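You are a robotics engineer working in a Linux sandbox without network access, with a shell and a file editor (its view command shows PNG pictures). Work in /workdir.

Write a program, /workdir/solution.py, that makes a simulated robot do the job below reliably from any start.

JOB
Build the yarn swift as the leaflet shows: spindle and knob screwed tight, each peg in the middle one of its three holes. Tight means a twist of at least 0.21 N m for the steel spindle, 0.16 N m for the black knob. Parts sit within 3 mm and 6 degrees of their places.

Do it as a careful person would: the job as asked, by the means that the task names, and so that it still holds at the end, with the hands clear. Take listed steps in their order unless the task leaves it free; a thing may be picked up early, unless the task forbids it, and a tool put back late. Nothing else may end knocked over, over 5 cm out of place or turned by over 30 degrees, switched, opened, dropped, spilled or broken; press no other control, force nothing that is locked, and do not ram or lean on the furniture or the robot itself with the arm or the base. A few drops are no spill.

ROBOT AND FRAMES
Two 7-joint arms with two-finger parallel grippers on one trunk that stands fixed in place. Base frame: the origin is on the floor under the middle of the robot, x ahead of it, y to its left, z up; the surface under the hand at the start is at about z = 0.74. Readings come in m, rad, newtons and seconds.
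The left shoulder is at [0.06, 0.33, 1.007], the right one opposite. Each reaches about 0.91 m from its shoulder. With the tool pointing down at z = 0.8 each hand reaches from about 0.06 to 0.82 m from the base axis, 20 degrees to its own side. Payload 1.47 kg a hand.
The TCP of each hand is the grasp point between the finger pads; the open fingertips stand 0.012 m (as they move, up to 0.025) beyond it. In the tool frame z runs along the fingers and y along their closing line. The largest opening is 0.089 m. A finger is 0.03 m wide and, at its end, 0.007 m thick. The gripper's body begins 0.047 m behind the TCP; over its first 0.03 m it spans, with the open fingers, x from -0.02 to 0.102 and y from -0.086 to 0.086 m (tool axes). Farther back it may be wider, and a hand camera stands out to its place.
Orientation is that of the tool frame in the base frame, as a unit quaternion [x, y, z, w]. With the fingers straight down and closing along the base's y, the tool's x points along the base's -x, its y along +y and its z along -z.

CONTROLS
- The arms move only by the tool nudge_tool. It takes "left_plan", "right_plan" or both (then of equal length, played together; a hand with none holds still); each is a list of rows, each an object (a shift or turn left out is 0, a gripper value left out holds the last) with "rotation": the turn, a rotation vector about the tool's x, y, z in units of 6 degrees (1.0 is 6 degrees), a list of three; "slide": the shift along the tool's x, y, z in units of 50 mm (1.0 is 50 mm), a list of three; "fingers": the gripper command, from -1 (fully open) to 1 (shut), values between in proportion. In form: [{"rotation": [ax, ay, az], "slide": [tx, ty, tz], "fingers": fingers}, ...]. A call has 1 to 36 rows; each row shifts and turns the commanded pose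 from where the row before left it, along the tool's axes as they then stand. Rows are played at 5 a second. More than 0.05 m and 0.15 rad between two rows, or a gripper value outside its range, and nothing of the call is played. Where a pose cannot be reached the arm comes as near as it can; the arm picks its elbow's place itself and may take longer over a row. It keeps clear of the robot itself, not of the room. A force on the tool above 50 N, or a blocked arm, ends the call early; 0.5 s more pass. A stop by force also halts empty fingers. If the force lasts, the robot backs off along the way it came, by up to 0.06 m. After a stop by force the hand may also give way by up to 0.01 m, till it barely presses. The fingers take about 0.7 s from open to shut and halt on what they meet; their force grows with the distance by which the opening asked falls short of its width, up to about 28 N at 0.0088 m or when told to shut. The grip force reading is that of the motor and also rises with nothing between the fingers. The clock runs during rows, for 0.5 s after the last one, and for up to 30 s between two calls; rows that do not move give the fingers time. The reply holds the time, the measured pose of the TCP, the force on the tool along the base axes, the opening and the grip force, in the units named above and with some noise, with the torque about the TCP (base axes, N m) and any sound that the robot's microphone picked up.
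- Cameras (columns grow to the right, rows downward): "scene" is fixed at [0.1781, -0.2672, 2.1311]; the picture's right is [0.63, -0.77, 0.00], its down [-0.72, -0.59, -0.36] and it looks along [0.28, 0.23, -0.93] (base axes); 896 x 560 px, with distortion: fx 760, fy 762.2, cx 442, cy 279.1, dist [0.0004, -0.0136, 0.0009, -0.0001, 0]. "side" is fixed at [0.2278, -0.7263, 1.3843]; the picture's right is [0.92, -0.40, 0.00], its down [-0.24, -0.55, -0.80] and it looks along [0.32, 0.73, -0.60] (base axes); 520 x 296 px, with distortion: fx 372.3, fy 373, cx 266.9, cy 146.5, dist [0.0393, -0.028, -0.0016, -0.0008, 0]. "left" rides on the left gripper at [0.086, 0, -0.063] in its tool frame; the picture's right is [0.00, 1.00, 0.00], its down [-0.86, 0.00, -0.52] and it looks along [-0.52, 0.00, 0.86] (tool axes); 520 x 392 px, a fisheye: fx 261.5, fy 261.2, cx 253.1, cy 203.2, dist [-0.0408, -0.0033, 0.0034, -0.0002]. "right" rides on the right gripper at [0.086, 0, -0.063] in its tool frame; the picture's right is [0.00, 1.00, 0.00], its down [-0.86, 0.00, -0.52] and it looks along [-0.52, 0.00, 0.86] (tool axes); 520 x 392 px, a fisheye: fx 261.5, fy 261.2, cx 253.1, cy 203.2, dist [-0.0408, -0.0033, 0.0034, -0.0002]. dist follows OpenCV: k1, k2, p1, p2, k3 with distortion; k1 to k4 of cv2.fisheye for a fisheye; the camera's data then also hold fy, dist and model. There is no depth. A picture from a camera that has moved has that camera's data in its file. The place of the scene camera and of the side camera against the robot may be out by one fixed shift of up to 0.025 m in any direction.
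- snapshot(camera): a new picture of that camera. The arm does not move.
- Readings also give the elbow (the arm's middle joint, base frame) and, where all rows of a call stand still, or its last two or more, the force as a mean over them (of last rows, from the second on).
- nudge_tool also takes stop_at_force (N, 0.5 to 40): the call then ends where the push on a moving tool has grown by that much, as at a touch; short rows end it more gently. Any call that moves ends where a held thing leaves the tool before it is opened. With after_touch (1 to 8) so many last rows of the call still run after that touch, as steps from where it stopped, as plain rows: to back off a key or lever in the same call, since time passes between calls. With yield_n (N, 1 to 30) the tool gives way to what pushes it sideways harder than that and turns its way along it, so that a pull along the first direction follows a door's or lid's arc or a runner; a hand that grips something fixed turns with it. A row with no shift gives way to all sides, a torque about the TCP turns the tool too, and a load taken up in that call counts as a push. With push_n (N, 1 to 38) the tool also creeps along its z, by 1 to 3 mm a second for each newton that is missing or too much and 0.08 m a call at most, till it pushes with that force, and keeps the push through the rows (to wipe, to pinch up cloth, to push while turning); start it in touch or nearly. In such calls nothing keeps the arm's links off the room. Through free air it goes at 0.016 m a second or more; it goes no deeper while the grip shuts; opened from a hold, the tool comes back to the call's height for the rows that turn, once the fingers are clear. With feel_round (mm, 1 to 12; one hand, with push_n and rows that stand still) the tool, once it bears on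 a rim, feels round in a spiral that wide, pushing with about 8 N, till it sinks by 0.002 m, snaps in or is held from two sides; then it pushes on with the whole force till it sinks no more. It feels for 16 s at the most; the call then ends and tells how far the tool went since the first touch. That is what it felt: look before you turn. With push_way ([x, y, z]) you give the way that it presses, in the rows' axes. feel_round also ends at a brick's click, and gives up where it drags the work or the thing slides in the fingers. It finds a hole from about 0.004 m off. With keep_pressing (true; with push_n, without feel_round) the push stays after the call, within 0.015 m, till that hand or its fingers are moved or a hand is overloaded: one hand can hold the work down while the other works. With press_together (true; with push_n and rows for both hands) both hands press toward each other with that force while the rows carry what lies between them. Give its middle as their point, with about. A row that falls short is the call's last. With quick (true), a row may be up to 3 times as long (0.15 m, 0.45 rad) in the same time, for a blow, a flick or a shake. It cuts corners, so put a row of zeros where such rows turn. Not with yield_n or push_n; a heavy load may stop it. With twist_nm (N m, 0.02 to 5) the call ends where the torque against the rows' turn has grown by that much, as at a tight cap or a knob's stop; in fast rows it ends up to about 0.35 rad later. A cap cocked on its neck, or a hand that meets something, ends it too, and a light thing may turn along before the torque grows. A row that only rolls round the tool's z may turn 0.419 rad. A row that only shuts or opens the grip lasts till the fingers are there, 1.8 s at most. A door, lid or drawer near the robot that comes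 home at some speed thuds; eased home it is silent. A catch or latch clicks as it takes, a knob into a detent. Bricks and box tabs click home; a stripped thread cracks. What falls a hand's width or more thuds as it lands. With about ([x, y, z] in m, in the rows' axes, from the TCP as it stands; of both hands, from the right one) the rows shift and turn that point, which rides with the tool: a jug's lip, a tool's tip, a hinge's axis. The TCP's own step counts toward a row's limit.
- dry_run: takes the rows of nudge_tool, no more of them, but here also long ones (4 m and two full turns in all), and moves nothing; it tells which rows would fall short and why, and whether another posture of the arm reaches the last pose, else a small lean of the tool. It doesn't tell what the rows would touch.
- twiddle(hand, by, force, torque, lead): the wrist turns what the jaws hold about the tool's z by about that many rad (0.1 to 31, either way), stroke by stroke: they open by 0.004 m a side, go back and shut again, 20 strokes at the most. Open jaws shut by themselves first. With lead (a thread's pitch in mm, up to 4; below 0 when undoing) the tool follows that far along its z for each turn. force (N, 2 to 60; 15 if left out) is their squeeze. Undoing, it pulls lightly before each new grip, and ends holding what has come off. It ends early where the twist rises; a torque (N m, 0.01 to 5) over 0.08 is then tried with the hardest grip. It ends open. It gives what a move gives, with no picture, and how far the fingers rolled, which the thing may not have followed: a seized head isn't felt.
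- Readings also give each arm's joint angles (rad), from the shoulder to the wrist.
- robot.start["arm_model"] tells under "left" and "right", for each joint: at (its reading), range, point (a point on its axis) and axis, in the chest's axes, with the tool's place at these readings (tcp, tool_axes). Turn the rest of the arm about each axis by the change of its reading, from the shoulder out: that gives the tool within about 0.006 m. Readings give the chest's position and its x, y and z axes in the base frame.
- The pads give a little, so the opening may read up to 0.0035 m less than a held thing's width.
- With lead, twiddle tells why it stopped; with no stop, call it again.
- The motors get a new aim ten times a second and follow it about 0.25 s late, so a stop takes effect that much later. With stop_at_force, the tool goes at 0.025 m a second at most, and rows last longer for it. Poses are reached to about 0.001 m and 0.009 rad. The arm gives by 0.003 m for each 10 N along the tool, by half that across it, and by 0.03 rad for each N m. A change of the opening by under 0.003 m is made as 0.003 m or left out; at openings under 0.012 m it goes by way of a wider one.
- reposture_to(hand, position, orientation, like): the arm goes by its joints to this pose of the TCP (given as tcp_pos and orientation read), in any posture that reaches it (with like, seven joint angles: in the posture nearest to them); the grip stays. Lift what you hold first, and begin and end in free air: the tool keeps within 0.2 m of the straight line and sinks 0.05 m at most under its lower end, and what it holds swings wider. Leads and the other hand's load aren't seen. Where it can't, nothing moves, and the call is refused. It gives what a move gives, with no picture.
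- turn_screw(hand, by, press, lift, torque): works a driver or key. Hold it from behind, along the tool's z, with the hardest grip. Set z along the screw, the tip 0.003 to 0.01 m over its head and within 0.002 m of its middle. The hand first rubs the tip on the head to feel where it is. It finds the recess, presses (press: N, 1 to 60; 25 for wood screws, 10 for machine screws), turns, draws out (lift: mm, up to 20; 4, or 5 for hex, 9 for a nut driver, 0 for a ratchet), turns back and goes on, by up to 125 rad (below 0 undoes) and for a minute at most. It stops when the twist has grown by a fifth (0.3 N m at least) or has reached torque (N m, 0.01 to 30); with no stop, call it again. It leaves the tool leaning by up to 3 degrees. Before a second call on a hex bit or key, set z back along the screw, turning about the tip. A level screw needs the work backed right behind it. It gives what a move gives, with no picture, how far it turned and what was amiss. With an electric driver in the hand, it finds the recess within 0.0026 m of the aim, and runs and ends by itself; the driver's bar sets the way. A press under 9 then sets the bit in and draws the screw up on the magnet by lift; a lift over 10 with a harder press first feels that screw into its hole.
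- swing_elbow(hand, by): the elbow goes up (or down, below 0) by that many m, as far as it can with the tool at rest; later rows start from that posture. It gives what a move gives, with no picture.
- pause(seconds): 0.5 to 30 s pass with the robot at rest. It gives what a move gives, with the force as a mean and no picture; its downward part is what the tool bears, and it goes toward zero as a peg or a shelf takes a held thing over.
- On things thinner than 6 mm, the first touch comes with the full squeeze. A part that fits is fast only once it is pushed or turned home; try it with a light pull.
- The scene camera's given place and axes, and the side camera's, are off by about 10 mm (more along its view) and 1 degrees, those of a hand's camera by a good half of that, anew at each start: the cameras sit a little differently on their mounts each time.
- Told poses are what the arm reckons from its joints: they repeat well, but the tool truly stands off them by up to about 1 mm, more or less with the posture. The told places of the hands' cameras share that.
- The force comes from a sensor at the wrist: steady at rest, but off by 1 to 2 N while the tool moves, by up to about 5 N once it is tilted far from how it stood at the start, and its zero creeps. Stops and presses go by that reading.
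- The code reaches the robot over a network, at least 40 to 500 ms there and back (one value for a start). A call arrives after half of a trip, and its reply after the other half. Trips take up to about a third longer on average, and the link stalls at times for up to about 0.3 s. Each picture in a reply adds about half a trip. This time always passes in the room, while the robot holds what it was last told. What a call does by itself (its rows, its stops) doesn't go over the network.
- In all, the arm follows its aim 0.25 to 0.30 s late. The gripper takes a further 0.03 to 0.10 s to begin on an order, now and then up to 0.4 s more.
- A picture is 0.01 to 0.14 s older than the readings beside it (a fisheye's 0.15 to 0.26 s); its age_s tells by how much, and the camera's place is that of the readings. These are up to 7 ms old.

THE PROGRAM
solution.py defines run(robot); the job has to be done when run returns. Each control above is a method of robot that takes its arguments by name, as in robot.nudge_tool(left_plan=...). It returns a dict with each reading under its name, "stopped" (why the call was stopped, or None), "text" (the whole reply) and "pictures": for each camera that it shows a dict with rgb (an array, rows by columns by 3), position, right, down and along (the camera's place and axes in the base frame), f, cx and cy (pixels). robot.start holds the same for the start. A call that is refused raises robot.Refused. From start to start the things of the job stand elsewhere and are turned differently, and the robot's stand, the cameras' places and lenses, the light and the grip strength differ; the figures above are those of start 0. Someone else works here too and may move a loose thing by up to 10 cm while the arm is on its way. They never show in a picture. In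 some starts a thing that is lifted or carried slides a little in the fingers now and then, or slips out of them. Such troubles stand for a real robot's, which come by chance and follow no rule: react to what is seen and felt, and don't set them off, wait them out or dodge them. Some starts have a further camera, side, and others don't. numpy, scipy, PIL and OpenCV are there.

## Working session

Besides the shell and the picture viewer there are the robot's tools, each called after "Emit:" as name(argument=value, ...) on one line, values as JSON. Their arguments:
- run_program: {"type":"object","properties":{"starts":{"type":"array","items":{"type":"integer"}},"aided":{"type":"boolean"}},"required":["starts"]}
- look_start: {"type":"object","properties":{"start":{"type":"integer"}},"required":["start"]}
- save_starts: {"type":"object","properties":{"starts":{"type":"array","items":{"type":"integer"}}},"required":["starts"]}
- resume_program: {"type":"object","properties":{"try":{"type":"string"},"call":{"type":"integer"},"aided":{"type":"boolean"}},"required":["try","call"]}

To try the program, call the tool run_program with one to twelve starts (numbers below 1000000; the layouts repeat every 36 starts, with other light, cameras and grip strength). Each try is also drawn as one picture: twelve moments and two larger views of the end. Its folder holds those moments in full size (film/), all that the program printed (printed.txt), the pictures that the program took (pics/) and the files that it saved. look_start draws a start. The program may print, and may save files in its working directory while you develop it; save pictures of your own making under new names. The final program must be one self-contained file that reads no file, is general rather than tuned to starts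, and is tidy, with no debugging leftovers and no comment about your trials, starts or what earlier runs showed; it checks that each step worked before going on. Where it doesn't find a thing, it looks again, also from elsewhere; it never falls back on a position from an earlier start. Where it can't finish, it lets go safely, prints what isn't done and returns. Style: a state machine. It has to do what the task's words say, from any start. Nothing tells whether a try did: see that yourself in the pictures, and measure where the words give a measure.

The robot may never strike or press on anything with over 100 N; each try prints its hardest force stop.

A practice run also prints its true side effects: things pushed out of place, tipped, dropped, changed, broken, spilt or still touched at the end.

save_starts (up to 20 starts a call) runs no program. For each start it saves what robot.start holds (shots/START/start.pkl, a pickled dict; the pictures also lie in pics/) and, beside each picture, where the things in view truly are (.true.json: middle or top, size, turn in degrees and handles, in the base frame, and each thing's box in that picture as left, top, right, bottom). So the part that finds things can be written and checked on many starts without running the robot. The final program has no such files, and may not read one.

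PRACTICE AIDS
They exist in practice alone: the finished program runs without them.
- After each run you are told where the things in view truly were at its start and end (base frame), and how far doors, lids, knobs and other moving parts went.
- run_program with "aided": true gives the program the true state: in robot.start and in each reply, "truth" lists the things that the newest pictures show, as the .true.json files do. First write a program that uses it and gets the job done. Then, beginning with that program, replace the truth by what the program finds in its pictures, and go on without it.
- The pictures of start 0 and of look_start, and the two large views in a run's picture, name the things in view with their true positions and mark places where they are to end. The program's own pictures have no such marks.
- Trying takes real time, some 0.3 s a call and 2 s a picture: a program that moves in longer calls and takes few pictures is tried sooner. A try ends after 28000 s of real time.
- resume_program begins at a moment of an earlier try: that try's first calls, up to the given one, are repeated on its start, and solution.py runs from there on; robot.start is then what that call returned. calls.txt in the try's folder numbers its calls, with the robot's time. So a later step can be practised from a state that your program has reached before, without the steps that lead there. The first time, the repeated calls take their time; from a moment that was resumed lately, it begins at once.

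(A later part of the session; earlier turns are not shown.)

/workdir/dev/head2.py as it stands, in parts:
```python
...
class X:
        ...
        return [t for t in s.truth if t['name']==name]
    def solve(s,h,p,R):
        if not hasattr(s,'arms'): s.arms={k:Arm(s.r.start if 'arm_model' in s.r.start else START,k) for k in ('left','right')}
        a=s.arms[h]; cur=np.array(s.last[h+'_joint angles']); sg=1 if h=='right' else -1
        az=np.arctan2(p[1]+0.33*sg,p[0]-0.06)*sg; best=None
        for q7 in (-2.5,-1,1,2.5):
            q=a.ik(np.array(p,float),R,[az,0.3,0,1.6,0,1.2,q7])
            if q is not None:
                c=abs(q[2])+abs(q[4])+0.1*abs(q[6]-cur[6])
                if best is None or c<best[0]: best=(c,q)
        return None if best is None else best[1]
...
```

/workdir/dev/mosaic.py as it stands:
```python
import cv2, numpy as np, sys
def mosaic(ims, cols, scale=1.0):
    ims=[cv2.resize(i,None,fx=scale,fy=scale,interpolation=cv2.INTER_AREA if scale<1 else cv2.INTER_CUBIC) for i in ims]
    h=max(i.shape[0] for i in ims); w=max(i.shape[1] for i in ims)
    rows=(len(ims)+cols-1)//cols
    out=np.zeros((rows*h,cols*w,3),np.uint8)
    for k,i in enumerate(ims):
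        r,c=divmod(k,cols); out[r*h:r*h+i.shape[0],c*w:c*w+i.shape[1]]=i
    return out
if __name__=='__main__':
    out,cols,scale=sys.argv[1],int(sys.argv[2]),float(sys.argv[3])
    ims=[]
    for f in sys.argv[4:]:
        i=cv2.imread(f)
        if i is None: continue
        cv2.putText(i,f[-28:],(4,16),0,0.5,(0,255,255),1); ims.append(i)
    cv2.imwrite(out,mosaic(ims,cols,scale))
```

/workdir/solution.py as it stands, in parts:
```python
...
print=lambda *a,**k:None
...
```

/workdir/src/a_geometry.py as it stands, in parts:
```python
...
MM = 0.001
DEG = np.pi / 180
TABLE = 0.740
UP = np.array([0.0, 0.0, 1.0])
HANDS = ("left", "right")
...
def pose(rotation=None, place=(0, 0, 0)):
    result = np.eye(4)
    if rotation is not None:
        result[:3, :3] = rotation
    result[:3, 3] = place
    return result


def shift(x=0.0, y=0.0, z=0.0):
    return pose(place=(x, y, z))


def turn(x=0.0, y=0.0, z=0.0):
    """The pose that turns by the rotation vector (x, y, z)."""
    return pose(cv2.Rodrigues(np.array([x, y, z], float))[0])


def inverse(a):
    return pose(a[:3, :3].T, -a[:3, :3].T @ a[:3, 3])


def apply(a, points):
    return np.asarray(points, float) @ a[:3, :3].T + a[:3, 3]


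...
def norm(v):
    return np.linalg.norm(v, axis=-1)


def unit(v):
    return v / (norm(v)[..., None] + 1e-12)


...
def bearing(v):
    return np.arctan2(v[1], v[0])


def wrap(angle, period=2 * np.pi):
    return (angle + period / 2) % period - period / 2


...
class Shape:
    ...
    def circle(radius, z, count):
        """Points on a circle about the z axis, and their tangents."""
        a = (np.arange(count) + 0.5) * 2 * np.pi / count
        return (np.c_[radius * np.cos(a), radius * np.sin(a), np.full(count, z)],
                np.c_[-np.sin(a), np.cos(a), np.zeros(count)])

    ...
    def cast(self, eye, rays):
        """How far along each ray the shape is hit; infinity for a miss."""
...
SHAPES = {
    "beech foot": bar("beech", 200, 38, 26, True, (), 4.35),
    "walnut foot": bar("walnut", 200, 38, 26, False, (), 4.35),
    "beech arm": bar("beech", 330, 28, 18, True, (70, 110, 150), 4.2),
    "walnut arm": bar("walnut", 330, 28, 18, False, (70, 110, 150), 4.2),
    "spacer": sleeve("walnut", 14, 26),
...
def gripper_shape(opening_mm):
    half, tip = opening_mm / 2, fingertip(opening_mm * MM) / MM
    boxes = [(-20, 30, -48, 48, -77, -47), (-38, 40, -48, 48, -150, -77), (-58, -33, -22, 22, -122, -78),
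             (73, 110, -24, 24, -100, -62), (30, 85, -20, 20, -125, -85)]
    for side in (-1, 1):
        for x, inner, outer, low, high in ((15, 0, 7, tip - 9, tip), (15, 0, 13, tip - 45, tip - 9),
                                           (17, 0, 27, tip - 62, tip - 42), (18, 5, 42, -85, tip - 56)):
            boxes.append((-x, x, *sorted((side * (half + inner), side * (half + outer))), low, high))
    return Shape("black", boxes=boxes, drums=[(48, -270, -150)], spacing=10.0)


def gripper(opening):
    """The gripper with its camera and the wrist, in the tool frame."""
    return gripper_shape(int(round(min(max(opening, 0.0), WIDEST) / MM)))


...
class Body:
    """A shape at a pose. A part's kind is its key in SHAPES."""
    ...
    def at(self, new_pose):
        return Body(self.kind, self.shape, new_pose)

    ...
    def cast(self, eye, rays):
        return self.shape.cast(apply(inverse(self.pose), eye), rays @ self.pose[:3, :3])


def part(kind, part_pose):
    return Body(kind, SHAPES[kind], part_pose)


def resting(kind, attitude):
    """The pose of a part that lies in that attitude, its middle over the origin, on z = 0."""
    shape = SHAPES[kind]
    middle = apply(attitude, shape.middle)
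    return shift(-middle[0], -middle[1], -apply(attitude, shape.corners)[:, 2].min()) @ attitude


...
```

View /workdir/tmp/m.png

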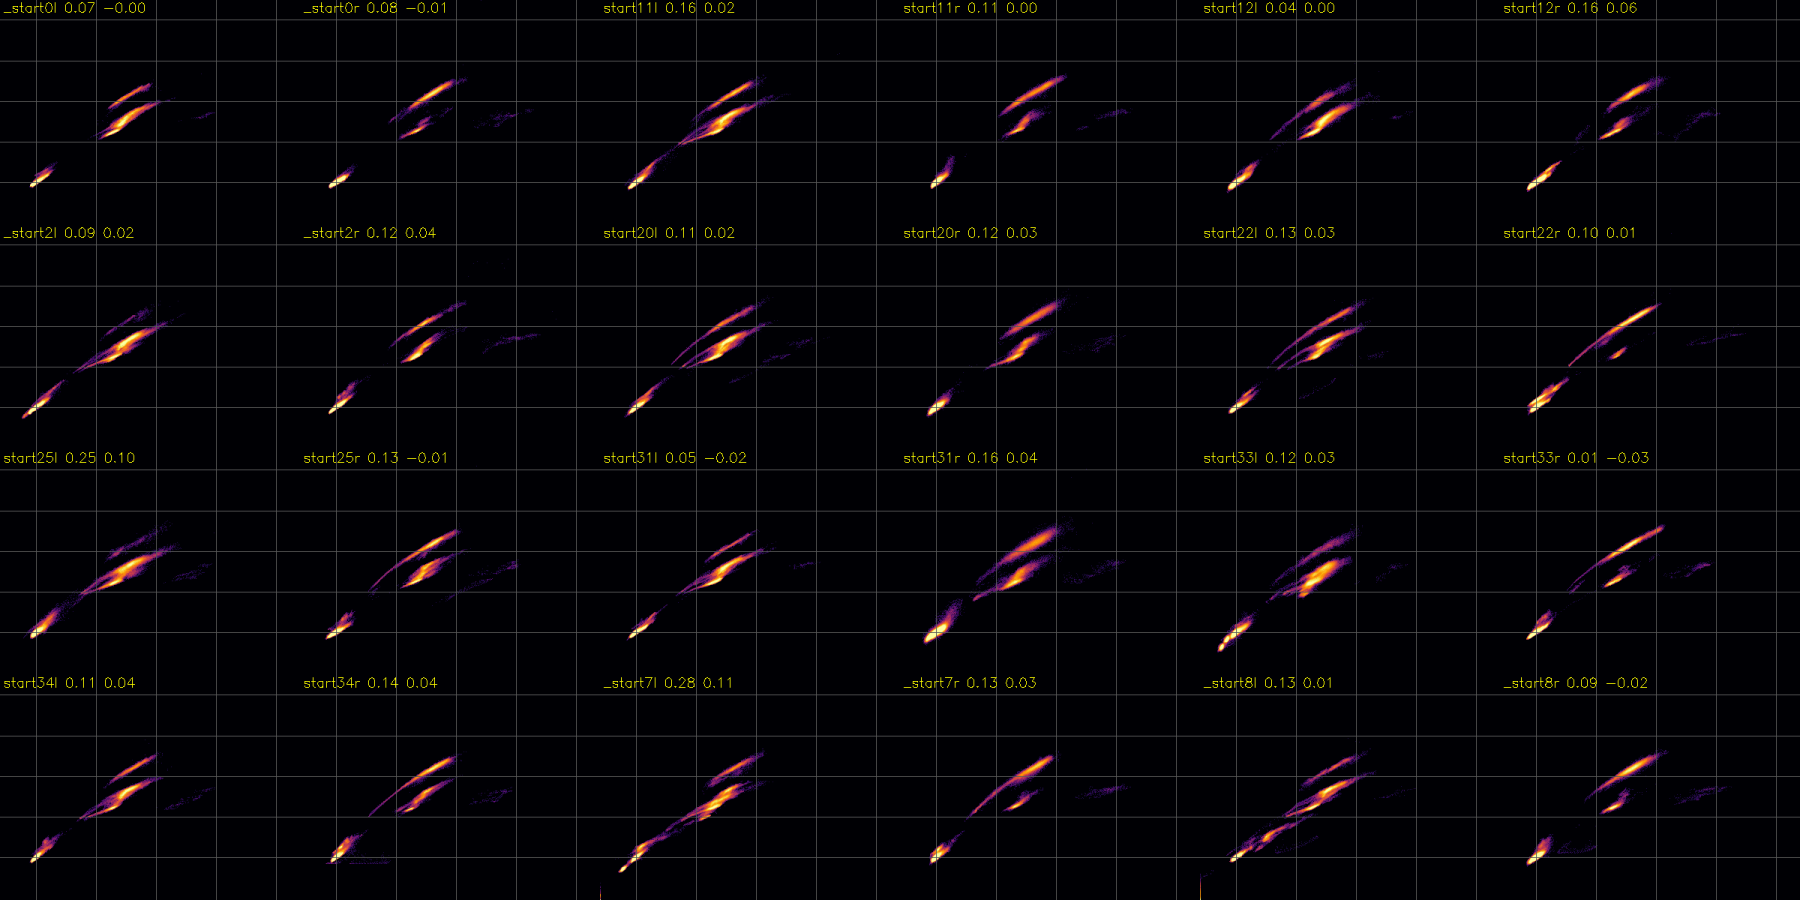

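```bash
cd /workdir && python - <<'E'
import re
s=open('src/a_geometry.py').read()
s=s.replace("""((15, 0, 7, tip - 9, tip), (15, 0, 13, tip - 45, tip - 9),
                                           (17, 0, 27, tip - 62, tip - 42), (18, 5, 42, -85, tip - 56))""","""((15, 0, 7, tip - 12, tip), (15, 0, 13, tip - 45, tip - 12),
                                           (17, 0, 25, tip - 64, tip - 42), (18, 5, 42, -88, tip - 64))""").replace("(73, 110, -24, 24, -100, -62), (30, 85, -20, 20, -125, -85)","(73, 110, -18, 18, -100, -62), (30, 85, -12, 12, -125, -85)")
open('src/a_geometry.py','w').write(s)
E
cat > src/b_vision.py <<'E'


# ---------------------------------------------------------------------------------------------
# Pictures
# ---------------------------------------------------------------------------------------------

WARM = ("beech", "walnut", "brass")


def ramp(value, low, high):
    return np.clip((value - low) / (high - low), 0, 1).astype(np.float32)


def sample(image, pixels):
    pixels = np.asarray(pixels, np.float32)
    return cv2.remap(image, pixels[..., 0], pixels[..., 1], cv2.INTER_LINEAR, borderMode=cv2.BORDER_REPLICATE)


class View:
    """A hand camera's picture, with the grippers as they stood when it was taken."""

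    def __init__(self, picture, hand, mount, grippers):
        axes = Rotation.from_matrix(np.c_[picture["right"], picture["down"], picture["along"]]).as_matrix()
        self.told = pose(axes, picture["position"])
        self.pose = self.told @ mount
        self.hand, self.grippers = hand, grippers
        self.focal = np.array([picture["f"], picture.get("fy", picture["f"])])
        self.centre = np.array([picture["cx"], picture["cy"]])
        self.lens = np.r_[picture["dist"][3::-1], 1.0]
        self.rgb = cv2.GaussianBlur(np.asarray(picture["rgb"], np.float32), (0, 0), 0.6)
        self.size = np.array(self.rgb.shape[1::-1])
        self.classify()

    @property
    def eye(self):
        return self.pose[:3, 3]

    def pixels(self, points, camera=None):
        q = apply(inverse(self.pose if camera is None else camera), points)
        off_axis = norm(q[..., :2]) + 1e-12
        angle = np.arctan2(off_axis, q[..., 2])
        return q[..., :2] * (angle * np.polyval(self.lens, angle ** 2) / off_axis)[..., None] * self.focal + self.centre

    def rays(self, pixels):
        q = (pixels - self.centre) / self.focal
        reach = angle = norm(q) + 1e-12
        for _ in range(6):
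            angle = reach / np.polyval(self.lens, angle ** 2)
        local = np.concatenate([q * (np.sin(angle) / reach)[..., None], np.cos(angle)[..., None]], -1)
        return local @ self.pose[:3, :3].T

    def shows(self, pixels, margin=4):
        inside = ((pixels > margin) & (pixels < self.size - 1 - margin)).all(-1)
        return inside & (norm((pixels - self.centre) / self.focal) < 0.98)

    def classify(self):
        """Sorts the pixels into materials by their tint against the table's."""
        logs = np.log(cv2.GaussianBlur(self.rgb, (0, 0), 0.7) + 4)
        orange, red = logs[..., 0] - logs[..., 2], logs[..., 0] - logs[..., 1]
        rows, columns = np.mgrid[2:self.size[1]:4, 2:self.size[0]:4]
        grid = np.stack([columns, rows], -1)
        rays = self.rays(grid)
        hidden = np.any([np.isfinite(body.cast(self.eye, rays.reshape(-1, 3))) for body in self.grippers], 0)
        hidden = cv2.dilate(hidden.reshape(rows.shape).astype(np.uint8), np.ones((5, 5)))
        self.open = 1 - cv2.resize(hidden.astype(np.float32), tuple(self.size))
        spots = self.eye + rays * ((TABLE - self.eye[2]) / np.minimum(rays[..., 2], -0.01))[..., None]
        table = (self.shows(grid) & (hidden == 0) & (orange[rows, columns] < 0.42)
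                 & (np.abs(spots[..., 0] - 0.53) < 0.25) & (np.abs(spots[..., 1]) < 0.36))
        tints = [np.median(t[rows, columns][table]) for t in (orange, red)] if table.sum() > 300 else (0.12, 0.02)
        orange, red = orange - tints[0], red - tints[1]
        self.warmth = self.rgb[..., 0] - np.float32(np.exp(tints[0] + 0.05)) * self.rgb[..., 2]
        warm = ramp(orange, 0.28, 0.45)
        walnut = ramp(red - 0.10 - 0.37 * orange, -0.02, 0.02)
        brass = ramp(0.30 * orange - red, -0.03, 0.03)
        self.light = logs[..., 1]
        self.materials = {"warm": warm, "walnut": warm * walnut, "brass": warm * brass,
                          "beech": warm * (1 - walnut) * (1 - brass)}


# ---------------------------------------------------------------------------------------------
# Fitting a part's outline to pictures
# ---------------------------------------------------------------------------------------------

@dataclass
class Trace:
    """Points of a part's outline in one view, and where the picture has its edges beside them."""
    view: View
    points: np.ndarray
    normals: np.ndarray
    edges: np.ndarray
    found: np.ndarray

    def misses(self, part_pose, camera=None):
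        """How many pixels each point lies outside of its edge."""
        return (self.view.pixels(apply(part_pose, self.points), camera) * self.normals).sum(1) - self.edges


def outline(view, body, others):
    """The part's visible outline and hole rims: points, pixels, outward normals, which are rims."""
    shape, eye = body.shape, apply(inverse(body.pose), view.eye)
    points, tangents, facing = shape.edges
    flanks = shape.flanks(eye)
    points, tangents = np.vstack([points, flanks]), np.vstack([tangents, np.tile(UP, (len(flanks), 1))])
    facing = np.r_[facing, np.zeros(len(flanks))]
    depth, rays = norm(points - eye), unit(points - eye)
    across = unit(np.cross(rays, tangents))
    ahead, behind = (shape.cast(eye, rays + side * 2e-4 * across) for side in (1, -1))
    rim = (facing * rays[:, 2] < -0.3) & (ahead > depth - 0.5 * MM)
    keep = rim | ((facing == 0) & (np.isfinite(ahead) != np.isfinite(behind)))
    outward = np.where(rim, np.sign((across * np.cross(UP, tangents)).sum(1)), np.where(np.isfinite(ahead), -1, 1))
    points, rim, depth = points[keep], rim[keep], depth[keep]
    rays, across = rays[keep] @ body.pose[:3, :3].T, (across * outward[:, None])[keep] @ body.pose[:3, :3].T
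    pixels = view.pixels(view.eye + rays)
    along = unit(view.pixels(view.eye + rays + 1e-3 * np.cross(across, rays)) - pixels)
    normals = along[:, ::-1] * [1, -1]
    normals *= np.sign(((view.pixels(view.eye + rays + 1e-3 * across) - pixels) * normals).sum(1))[:, None]

    keep = view.shows(pixels)
    inner, outer = unit(rays - 0.008 * across), unit(rays + 0.012 * across)
    for other in others + view.grippers:
        towards = other.middle - view.eye
        if not keep.any() or norm(np.cross(rays[keep], towards)).min() > other.shape.radius + 0.01:
            continue
        beside = other.cast(view.eye, outer)
        keep &= np.minimum(other.cast(view.eye, inner), beside) > depth
        alike = {shape.material, other.shape.material}
        if alike <= set(WARM) or alike == {"black"}:
            keep &= rim | np.isinf(beside)
    return points[keep], pixels[keep], normals[keep], rim[keep]


def trace(view, body, others, reach):
    """Looks for the part's edges within reach pixels of where they should be."""
    points, pixels, normals, rim = outline(view, body, others)
    if len(points) < 6:
        return None
    offsets = np.arange(-reach - 2.5, reach + 2.51, 0.5)
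    spots = pixels[:, None] + normals[:, None] * offsets[:, None]
    rgb = sample(view.rgb, spots)

    def fall(profile):
        return profile[:, :-4] - profile[:, 4:]

    if body.shape.material in WARM:
        warmth = sample(view.warmth, spots)
        rough = np.where(rim[:, None], fall(np.log(rgb[..., 0] + 20)) / 0.2, fall(warmth / (rgb[..., 0] + 30)) / 0.08)
        fine = fall(warmth)
    elif body.shape.material == "black":
        rough, fine = -fall(np.log(rgb[..., 0] + 8)) / 0.09, -fall(rgb[..., 0])
    else:
        rough = fine = np.abs(fall(np.log(rgb + 8))).max(-1) / 0.09
    offsets = offsets[2:-2]
    peak = (rough[:, 3:-3] >= rough[:, 2:-4]) & (rough[:, 3:-3] >= rough[:, 4:-2])
    merit = np.minimum(rough[:, 3:-3], 2.0) * peak * np.exp(-0.5 * (offsets[3:-3] / reach) ** 2)
    best = merit.argmax(1) + 3
    rows = np.arange(len(best))
    window = best[:, None] + np.arange(-3, 4)
    mass = fine[rows[:, None], window]
    mass = np.maximum(mass - 0.5 * mass.max(1, keepdims=True), 0) + 1e-9
    where = (mass * offsets[window]).sum(1) / mass.sum(1)
    found = (rough[rows, best] > 1) & (merit.max(1) > 0)
    return Trace(view, points, normals, (pixels * normals).sum(1) + where, found)


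def solve(errors, traces, spread, tolerance):
    """Robust least squares: errors(x) are the traces' pixel errors, spread is x's prior about zero."""
    weights = np.concatenate([t.found * min(1.0, 30 / max(t.found.sum(), 1)) / 0.4 ** 2 for t in traces])
    x = np.zeros(len(spread))
    start = errors(x)
    slopes = np.array([(errors(1e-3 * spread * e) - start) / 1e-3 for e in np.eye(len(x))]).T
    for scale in tolerance * np.array([4, 2, 1, 1, 1]):
        weighed = slopes.T * weights / (1 + ((start + slopes @ x) / scale) ** 2) ** 2
        x = -np.linalg.solve(weighed @ slopes + np.eye(len(x)), weighed @ start)
    return x * spread


def nudged(body, x, axes):
    """The body's pose shifted by x[:3] and turned about its middle by x[3:6], along those axes."""
    frame = pose(axes, body.middle)
    return frame @ shift(*x[:3]) @ turn(*x[3:6]) @ inverse(frame) @ body.pose


@dataclass
class Match:
    """A fitted part: the share of its outline that the pictures bear out, and how many points that is."""
    body: Body
    share: float
    count: int

    def __bool__(self):
        return bool(self.share > (0.5 if self.body.shape.material in ("steel", "paper") else 0.6) and self.count >= 12)


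def judge(body, views, others):
    traces = [t for t in (trace(view, body, others, 3) for view in views) if t]
    agree = sum(np.sum(t.found * ramp(np.abs(t.misses(body.pose)), 1.8, 0.8)) for t in traces)
    return Match(body, agree / max(sum(len(t.points) for t in traces), 1), int(agree))


def fit(body, views, others, spread, axes=None, reaches=(8, 5, 3, 3)):
    """Fits the part to the views. spread: how far it may shift (mm) and turn (degrees) on each axis."""
    spread = np.r_[np.array(spread) * [MM, MM, MM, DEG, DEG, DEG], 0.3] + 1e-7
    x = np.zeros(7)
    for reach in reaches:
        now = body.at(nudged(body, x, axes))
        traces = [t for t in (trace(view, now, others, reach) for view in views) if t]
        if not traces:
            break

        def errors(y, base=x):
            return np.concatenate([t.misses(nudged(body, y, axes)) + y[6] for t in traces])

        x = solve(errors, traces, spread, 0.25 * reach, x)
    return judge(body.at(nudged(body, x, axes)), views, others)
E
python - <<'E'
s=open('/workdir/src/b_vision.py').read()
a=s.index('def solve('); b=s.index('def nudged(')
s=s[:a]+'''def solve(errors, traces, spread, tolerance, x):
    """A robust least-squares step from x. errors(x): the traces' errors; spread: x's prior about zero."""
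    weights = np.concatenate([t.found * min(1.0, 30 / max(t.found.sum(), 1)) / 0.4 ** 2 for t in traces])
    start = errors(x)
    slopes = np.array([(errors(x + 1e-3 * step) - start) / 1e-3 for step in np.diag(spread)]).T
    step = np.zeros(len(x))
    for scale in tolerance * np.array([4, 2, 1, 1, 1]):
        weighed = slopes.T * weights / (1 + ((start + slopes @ step) / scale) ** 2) ** 2
        step = -np.linalg.solve(weighed @ slopes + np.eye(len(x)), weighed @ start + x / spread)
    return x + step * spread


'''+s[b:]
s=s.replace("def errors(y, base=x):","def errors(y):")
s+='''

LYING = (15, 15, 0, 0, 0, 8)


# ---------------------------------------------------------------------------------------------
# Searching the table
# ---------------------------------------------------------------------------------------------

CELL = 2 * MM
WHOLE_TABLE = np.array([[0.15, -0.62], [1.0, 0.62]])


class Plan:
    """The views laid onto a level plane, as maps whose rows run along x and columns along y."""

    def __init__(self, views, bounds, height, known):
        self.origin = np.maximum(bounds[0], WHOLE_TABLE[0])
        counts = np.maximum(np.ceil((np.minimum(bounds[1], WHOLE_TABLE[1]) - self.origin) / CELL), 2).astype(int)
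        self.spots = np.dstack([*(np.mgrid[:counts[0], :counts[1]] * CELL + self.origin[:, None, None]),
                                np.full(counts, height)])
        self.layers = []
        for view in views:
            pixels = view.pixels(self.spots)
            steep = (view.eye[2] - height) / norm(self.spots - view.eye)
            weight = (view.shows(pixels) * sample(view.open, pixels) * ramp(steep, 0.4, 1.0) ** 2).astype(np.float32)
            taken = np.zeros(counts, np.uint8)
            for body in known:
                for hull in body.shape.hulls:
                    corners = apply(body.pose, hull)
                    stretch = (view.eye[2] - height) / np.maximum(view.eye[2] - corners[:, 2:], 0.01)
                    cells = ((view.eye + (corners - view.eye) * stretch)[:, :2] - self.origin) / CELL
                    cv2.fillConvexPoly(taken, cv2.convexHull(np.rint(cells[:, ::-1]).astype(np.int32)), 1)
            if weight.any():
                self.layers.append((view, pixels, weight, 1 - cv2.dilate(taken, np.ones((3, 3)))))

    def evidence(self, material):
        """From 0 to 1, how much each cell looks like the material and belongs to no known part."""
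        total, weights = (np.zeros(self.spots.shape[:2], np.float32) for _ in range(2))
        for view, pixels, weight, free in self.layers:
            if material in view.materials:
                looks = sample(view.materials[material], pixels)
            else:
                light = sample(view.light, pixels)
                cold = 1 - cv2.dilate(sample(view.materials["warm"], pixels), np.ones((3, 3)))
                if material == "black":
                    looks = cold * ramp(cv2.morphologyEx(light, cv2.MORPH_BLACKHAT, np.ones((25, 25))), 0.08, 0.35)
                elif material == "steel":
                    looks = cold * ramp(cv2.morphologyEx(light, cv2.MORPH_GRADIENT, np.ones((3, 3))), 0.1, 0.35)
                else:
                    looks = ramp(cv2.morphologyEx(light, cv2.MORPH_TOPHAT, np.ones((1, 1))), 0.1, 0.3)
            total += weight * looks * free
            weights += weight * (0.15 + 0.85 * free)
        return total / (weights + 0.02)


def stencil(body):
    """A filter that rewards the body's footprint and marks down the band around it."""
    half = int(body.shape.radius / CELL) + 7
    inside = np.zeros((2 * half + 1, 2 * half + 1), np.uint8)
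    for hull in body.shape.hulls:
        cells = apply(body.pose, hull)[:, 1::-1] / CELL + half
        cv2.fillConvexPoly(inside, cv2.convexHull(np.rint(cells * 16).astype(np.int32)), 1, shift=4)
    away = cv2.distanceTransform(1 - inside, cv2.DIST_L2, 3)
    band = (away > 2) & (away <= 6)
    return (inside / inside.sum() - 0.7 * band / band.sum()).astype(np.float32)


def headings(kind, attitude):
    """The turns about the vertical that make a part in this attitude look different."""
    shape = SHAPES[kind]
    if len(shape.drums) and abs(attitude[2, 2]) > 0.99:
        return [0.0]
    both_ways = kind in ("spindle", "peg", "knob", "block")
    return np.arange(0, 360 if both_ways else 180, 4 if shape.radius > 0.07 else 12) * DEG


def candidates(kind, attitude, views, known, bounds, floor, most):
    """The likeliest poses for a part that lies in this attitude on a surface at height floor."""
    lying = part(kind, resting(kind, attitude))
    top = apply(lying.pose, lying.shape.corners)[:, 2].max()
    plan = Plan(views, bounds, floor + (0.03 if top > 0.05 else 0.45 * top if kind == "spindle" else 0.8 * top), known)
    evidence = plan.evidence(lying.shape.material)
    best, yaw = np.zeros_like(evidence), np.zeros_like(evidence)
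    for angle in headings(kind, attitude):
        merit = cv2.filter2D(evidence, -1, stencil(lying.at(turn(z=angle) @ lying.pose)), borderType=cv2.BORDER_CONSTANT)
        yaw[merit > best] = angle
        best = np.maximum(best, merit)
    found = []
    while len(found) < most and best.max() > 0.15:
        row, column = np.unravel_index(best.argmax(), best.shape)
        found.append(shift(*plan.spots[row, column, :2], floor) @ turn(z=yaw[row, column]) @ lying.pose)
        cv2.circle(best, (int(column), int(row)), 10, 0, -1)
    return found
'''
open('/workdir/src/b_vision.py','w').write(s)
E
cat > dev/lib.py <<'E'
import sys,pickle,glob,time,types; sys.path.insert(0,'/workdir/dev')
from mosaic import mosaic
_src=''.join(open(f).read() for f in sorted(glob.glob('/workdir/src/[a-z]_*.py')))
open('/workdir/tmp/built.py','w').write(_src); sys.path.insert(0,'/workdir/tmp')
from built import *
np.set_printoptions(precision=3,suppress=True,linewidth=170)
def tool(r,h): return pose(Rotation.from_quat(r[h+'_orientation']).as_matrix(),r[h+'_tcp_pos'])
def mkview(e,mounts=None):
    return View(e[2],e[1],np.eye(4) if mounts is None else mounts[e[1]],[Body('gripper',gripper(e[3][h+'_gripper_width']),tool(e[3],h)) for h in HANDS])
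NAMES={'wooden spacer':'spacer','brass bearing ring':'ring','steel spindle':'spindle','black knob':'knob','peg block':'block','wooden peg':'peg'}
def truths(L):
    out=[]
    for e in L:
        for t in e[4] or []:
            if 'centre' in t and not any(o[0]==NAMES.get(t['name'],t['name']) and norm(o[1]-t['centre'])<0.01 for o in out): out.append((NAMES.get(t['name'],t['name']),np.array(t['centre']),t['yaw'],t['tilt']))
    return out
def drawfit(view,bodies,s=1.5,others=None,gamma=0.8):
    im=cv2.resize(np.uint8(255*(view.rgb[...,::-1]/255)**gamma),None,fx=s,fy=s,interpolation=cv2.INTER_CUBIC)
    for b in bodies:
        t=trace(view,b,[o for o in (others if others is not None else bodies) if o is not b],3)
        if not t: continue
        px=view.pixels(apply(b.pose,t.points)); m=t.misses(b.pose)
        for p,f,d in zip(px,t.found,m):
            cv2.circle(im,tuple(int(v) for v in ((p+.5)*s-.5)*16),14,(0,255,0) if f and abs(d)<1 else (0,255,255) if f and abs(d)<1.8 else (0,0,255),-1,cv2.LINE_AA,4)
    return im
E
cat > dev/t1.py <<'E'
from lib import *
for d in sorted(glob.glob('/workdir/runs/014_*'))[:12]:
    L=pickle.load(open(d+'/log.pkl','rb')); T=truths(L); t0=time.time()
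    V=[mkview(e) for e in L if e[0]=='survey']; t1=time.time(); s=d[-7:]
    for kind in ('beech foot','walnut foot','beech arm','walnut arm','block'):
        c=candidates(kind,np.eye(4),V,[],WHOLE_TABLE,TABLE,1)[0]; t=[t for t in T if t[0]==kind][0]
        s+=' | %s %.0f'%(((c[:2,3]-t[1][:2])*1000).round(0),np.degrees(wrap(bearing(c[:3,0])-t[2]*DEG-(np.pi/2 if kind=='block' else 0),np.pi)))
    print(s,'%.1f %.1f'%(t1-t0,time.time()-t1))
E
cd dev && python t1.py
```

```text
_start0 | [0. 1.] 0 | [0. 0.] -1 | [-1. 10.] -0 | [-3.  1.] 2 | [ 2. -1.] -1 0.4 5.3
start11 | [-3.  1.] -0 | [0. 1.] -1 | [3. 5.] 0 | [2. 1.] 1 | [0. 1.] -2 0.4 5.3
start12 | [0. 0.] 2 | [ 0. -1.] 1 | [ 1. -2.] 0 | [ 3. -3.] 1 | [-1. -2.] -1 0.4 5.3
_start2 | [-1. -7.] 1 | [ 3. -5.] -2 | [-5.  2.] 0 | [-3.  1.] 2 | [ 5. -5.] 0 0.3 5.1
start20 | [-1. -2.] 1 | [-3.  0.] -1 | [-1.  4.] -2 | [-1.  4.] 0 | [0. 5.] -2 0.4 5.7
start22 | [ 0. -0.] 0 | [1. 7.] 1 | [ 5. -7.] 1 | [-1.  1.] -1 | [-2. -2.] 2 0.4 5.2
start25 | [-1. -1.] -0 | [-3. -1.] -1 | [5. 0.] -2 | [0. 5.] 0 | [-2.  2.] 3 0.3 5.4
start31 | [-3.  4.] 2 | [5. 0.] 1 | [2. 7.] 1 | [-6. -7.] -2 | [5. 2.] -1 0.4 5.0
start33 | [2. 1.] 2 | [3. 0.] 0 | [-1. -3.] 2 | [0. 1.] 0 | [3. 2.] 1 0.3 4.7
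start34 | [ 1. -1.] -2 | [-1.  0.] -0 | [4. 1.] 0 | [0. 0.] 0 | [ 2. -1.] 1 0.3 4.8
_start7 | [ 0. -5.] 0 | [ 1. -5.] 1 | [-2. -5.] -1 | [3. 3.] 1 | [ 5. -3.] 1 0.3 4.8
_start8 | [-1. -1.] 1 | [2. 0.] -0 | [ 1. -2.] -1 | [1. 0.] -2 | [-1.  0.] 1 0.3 4.8
```

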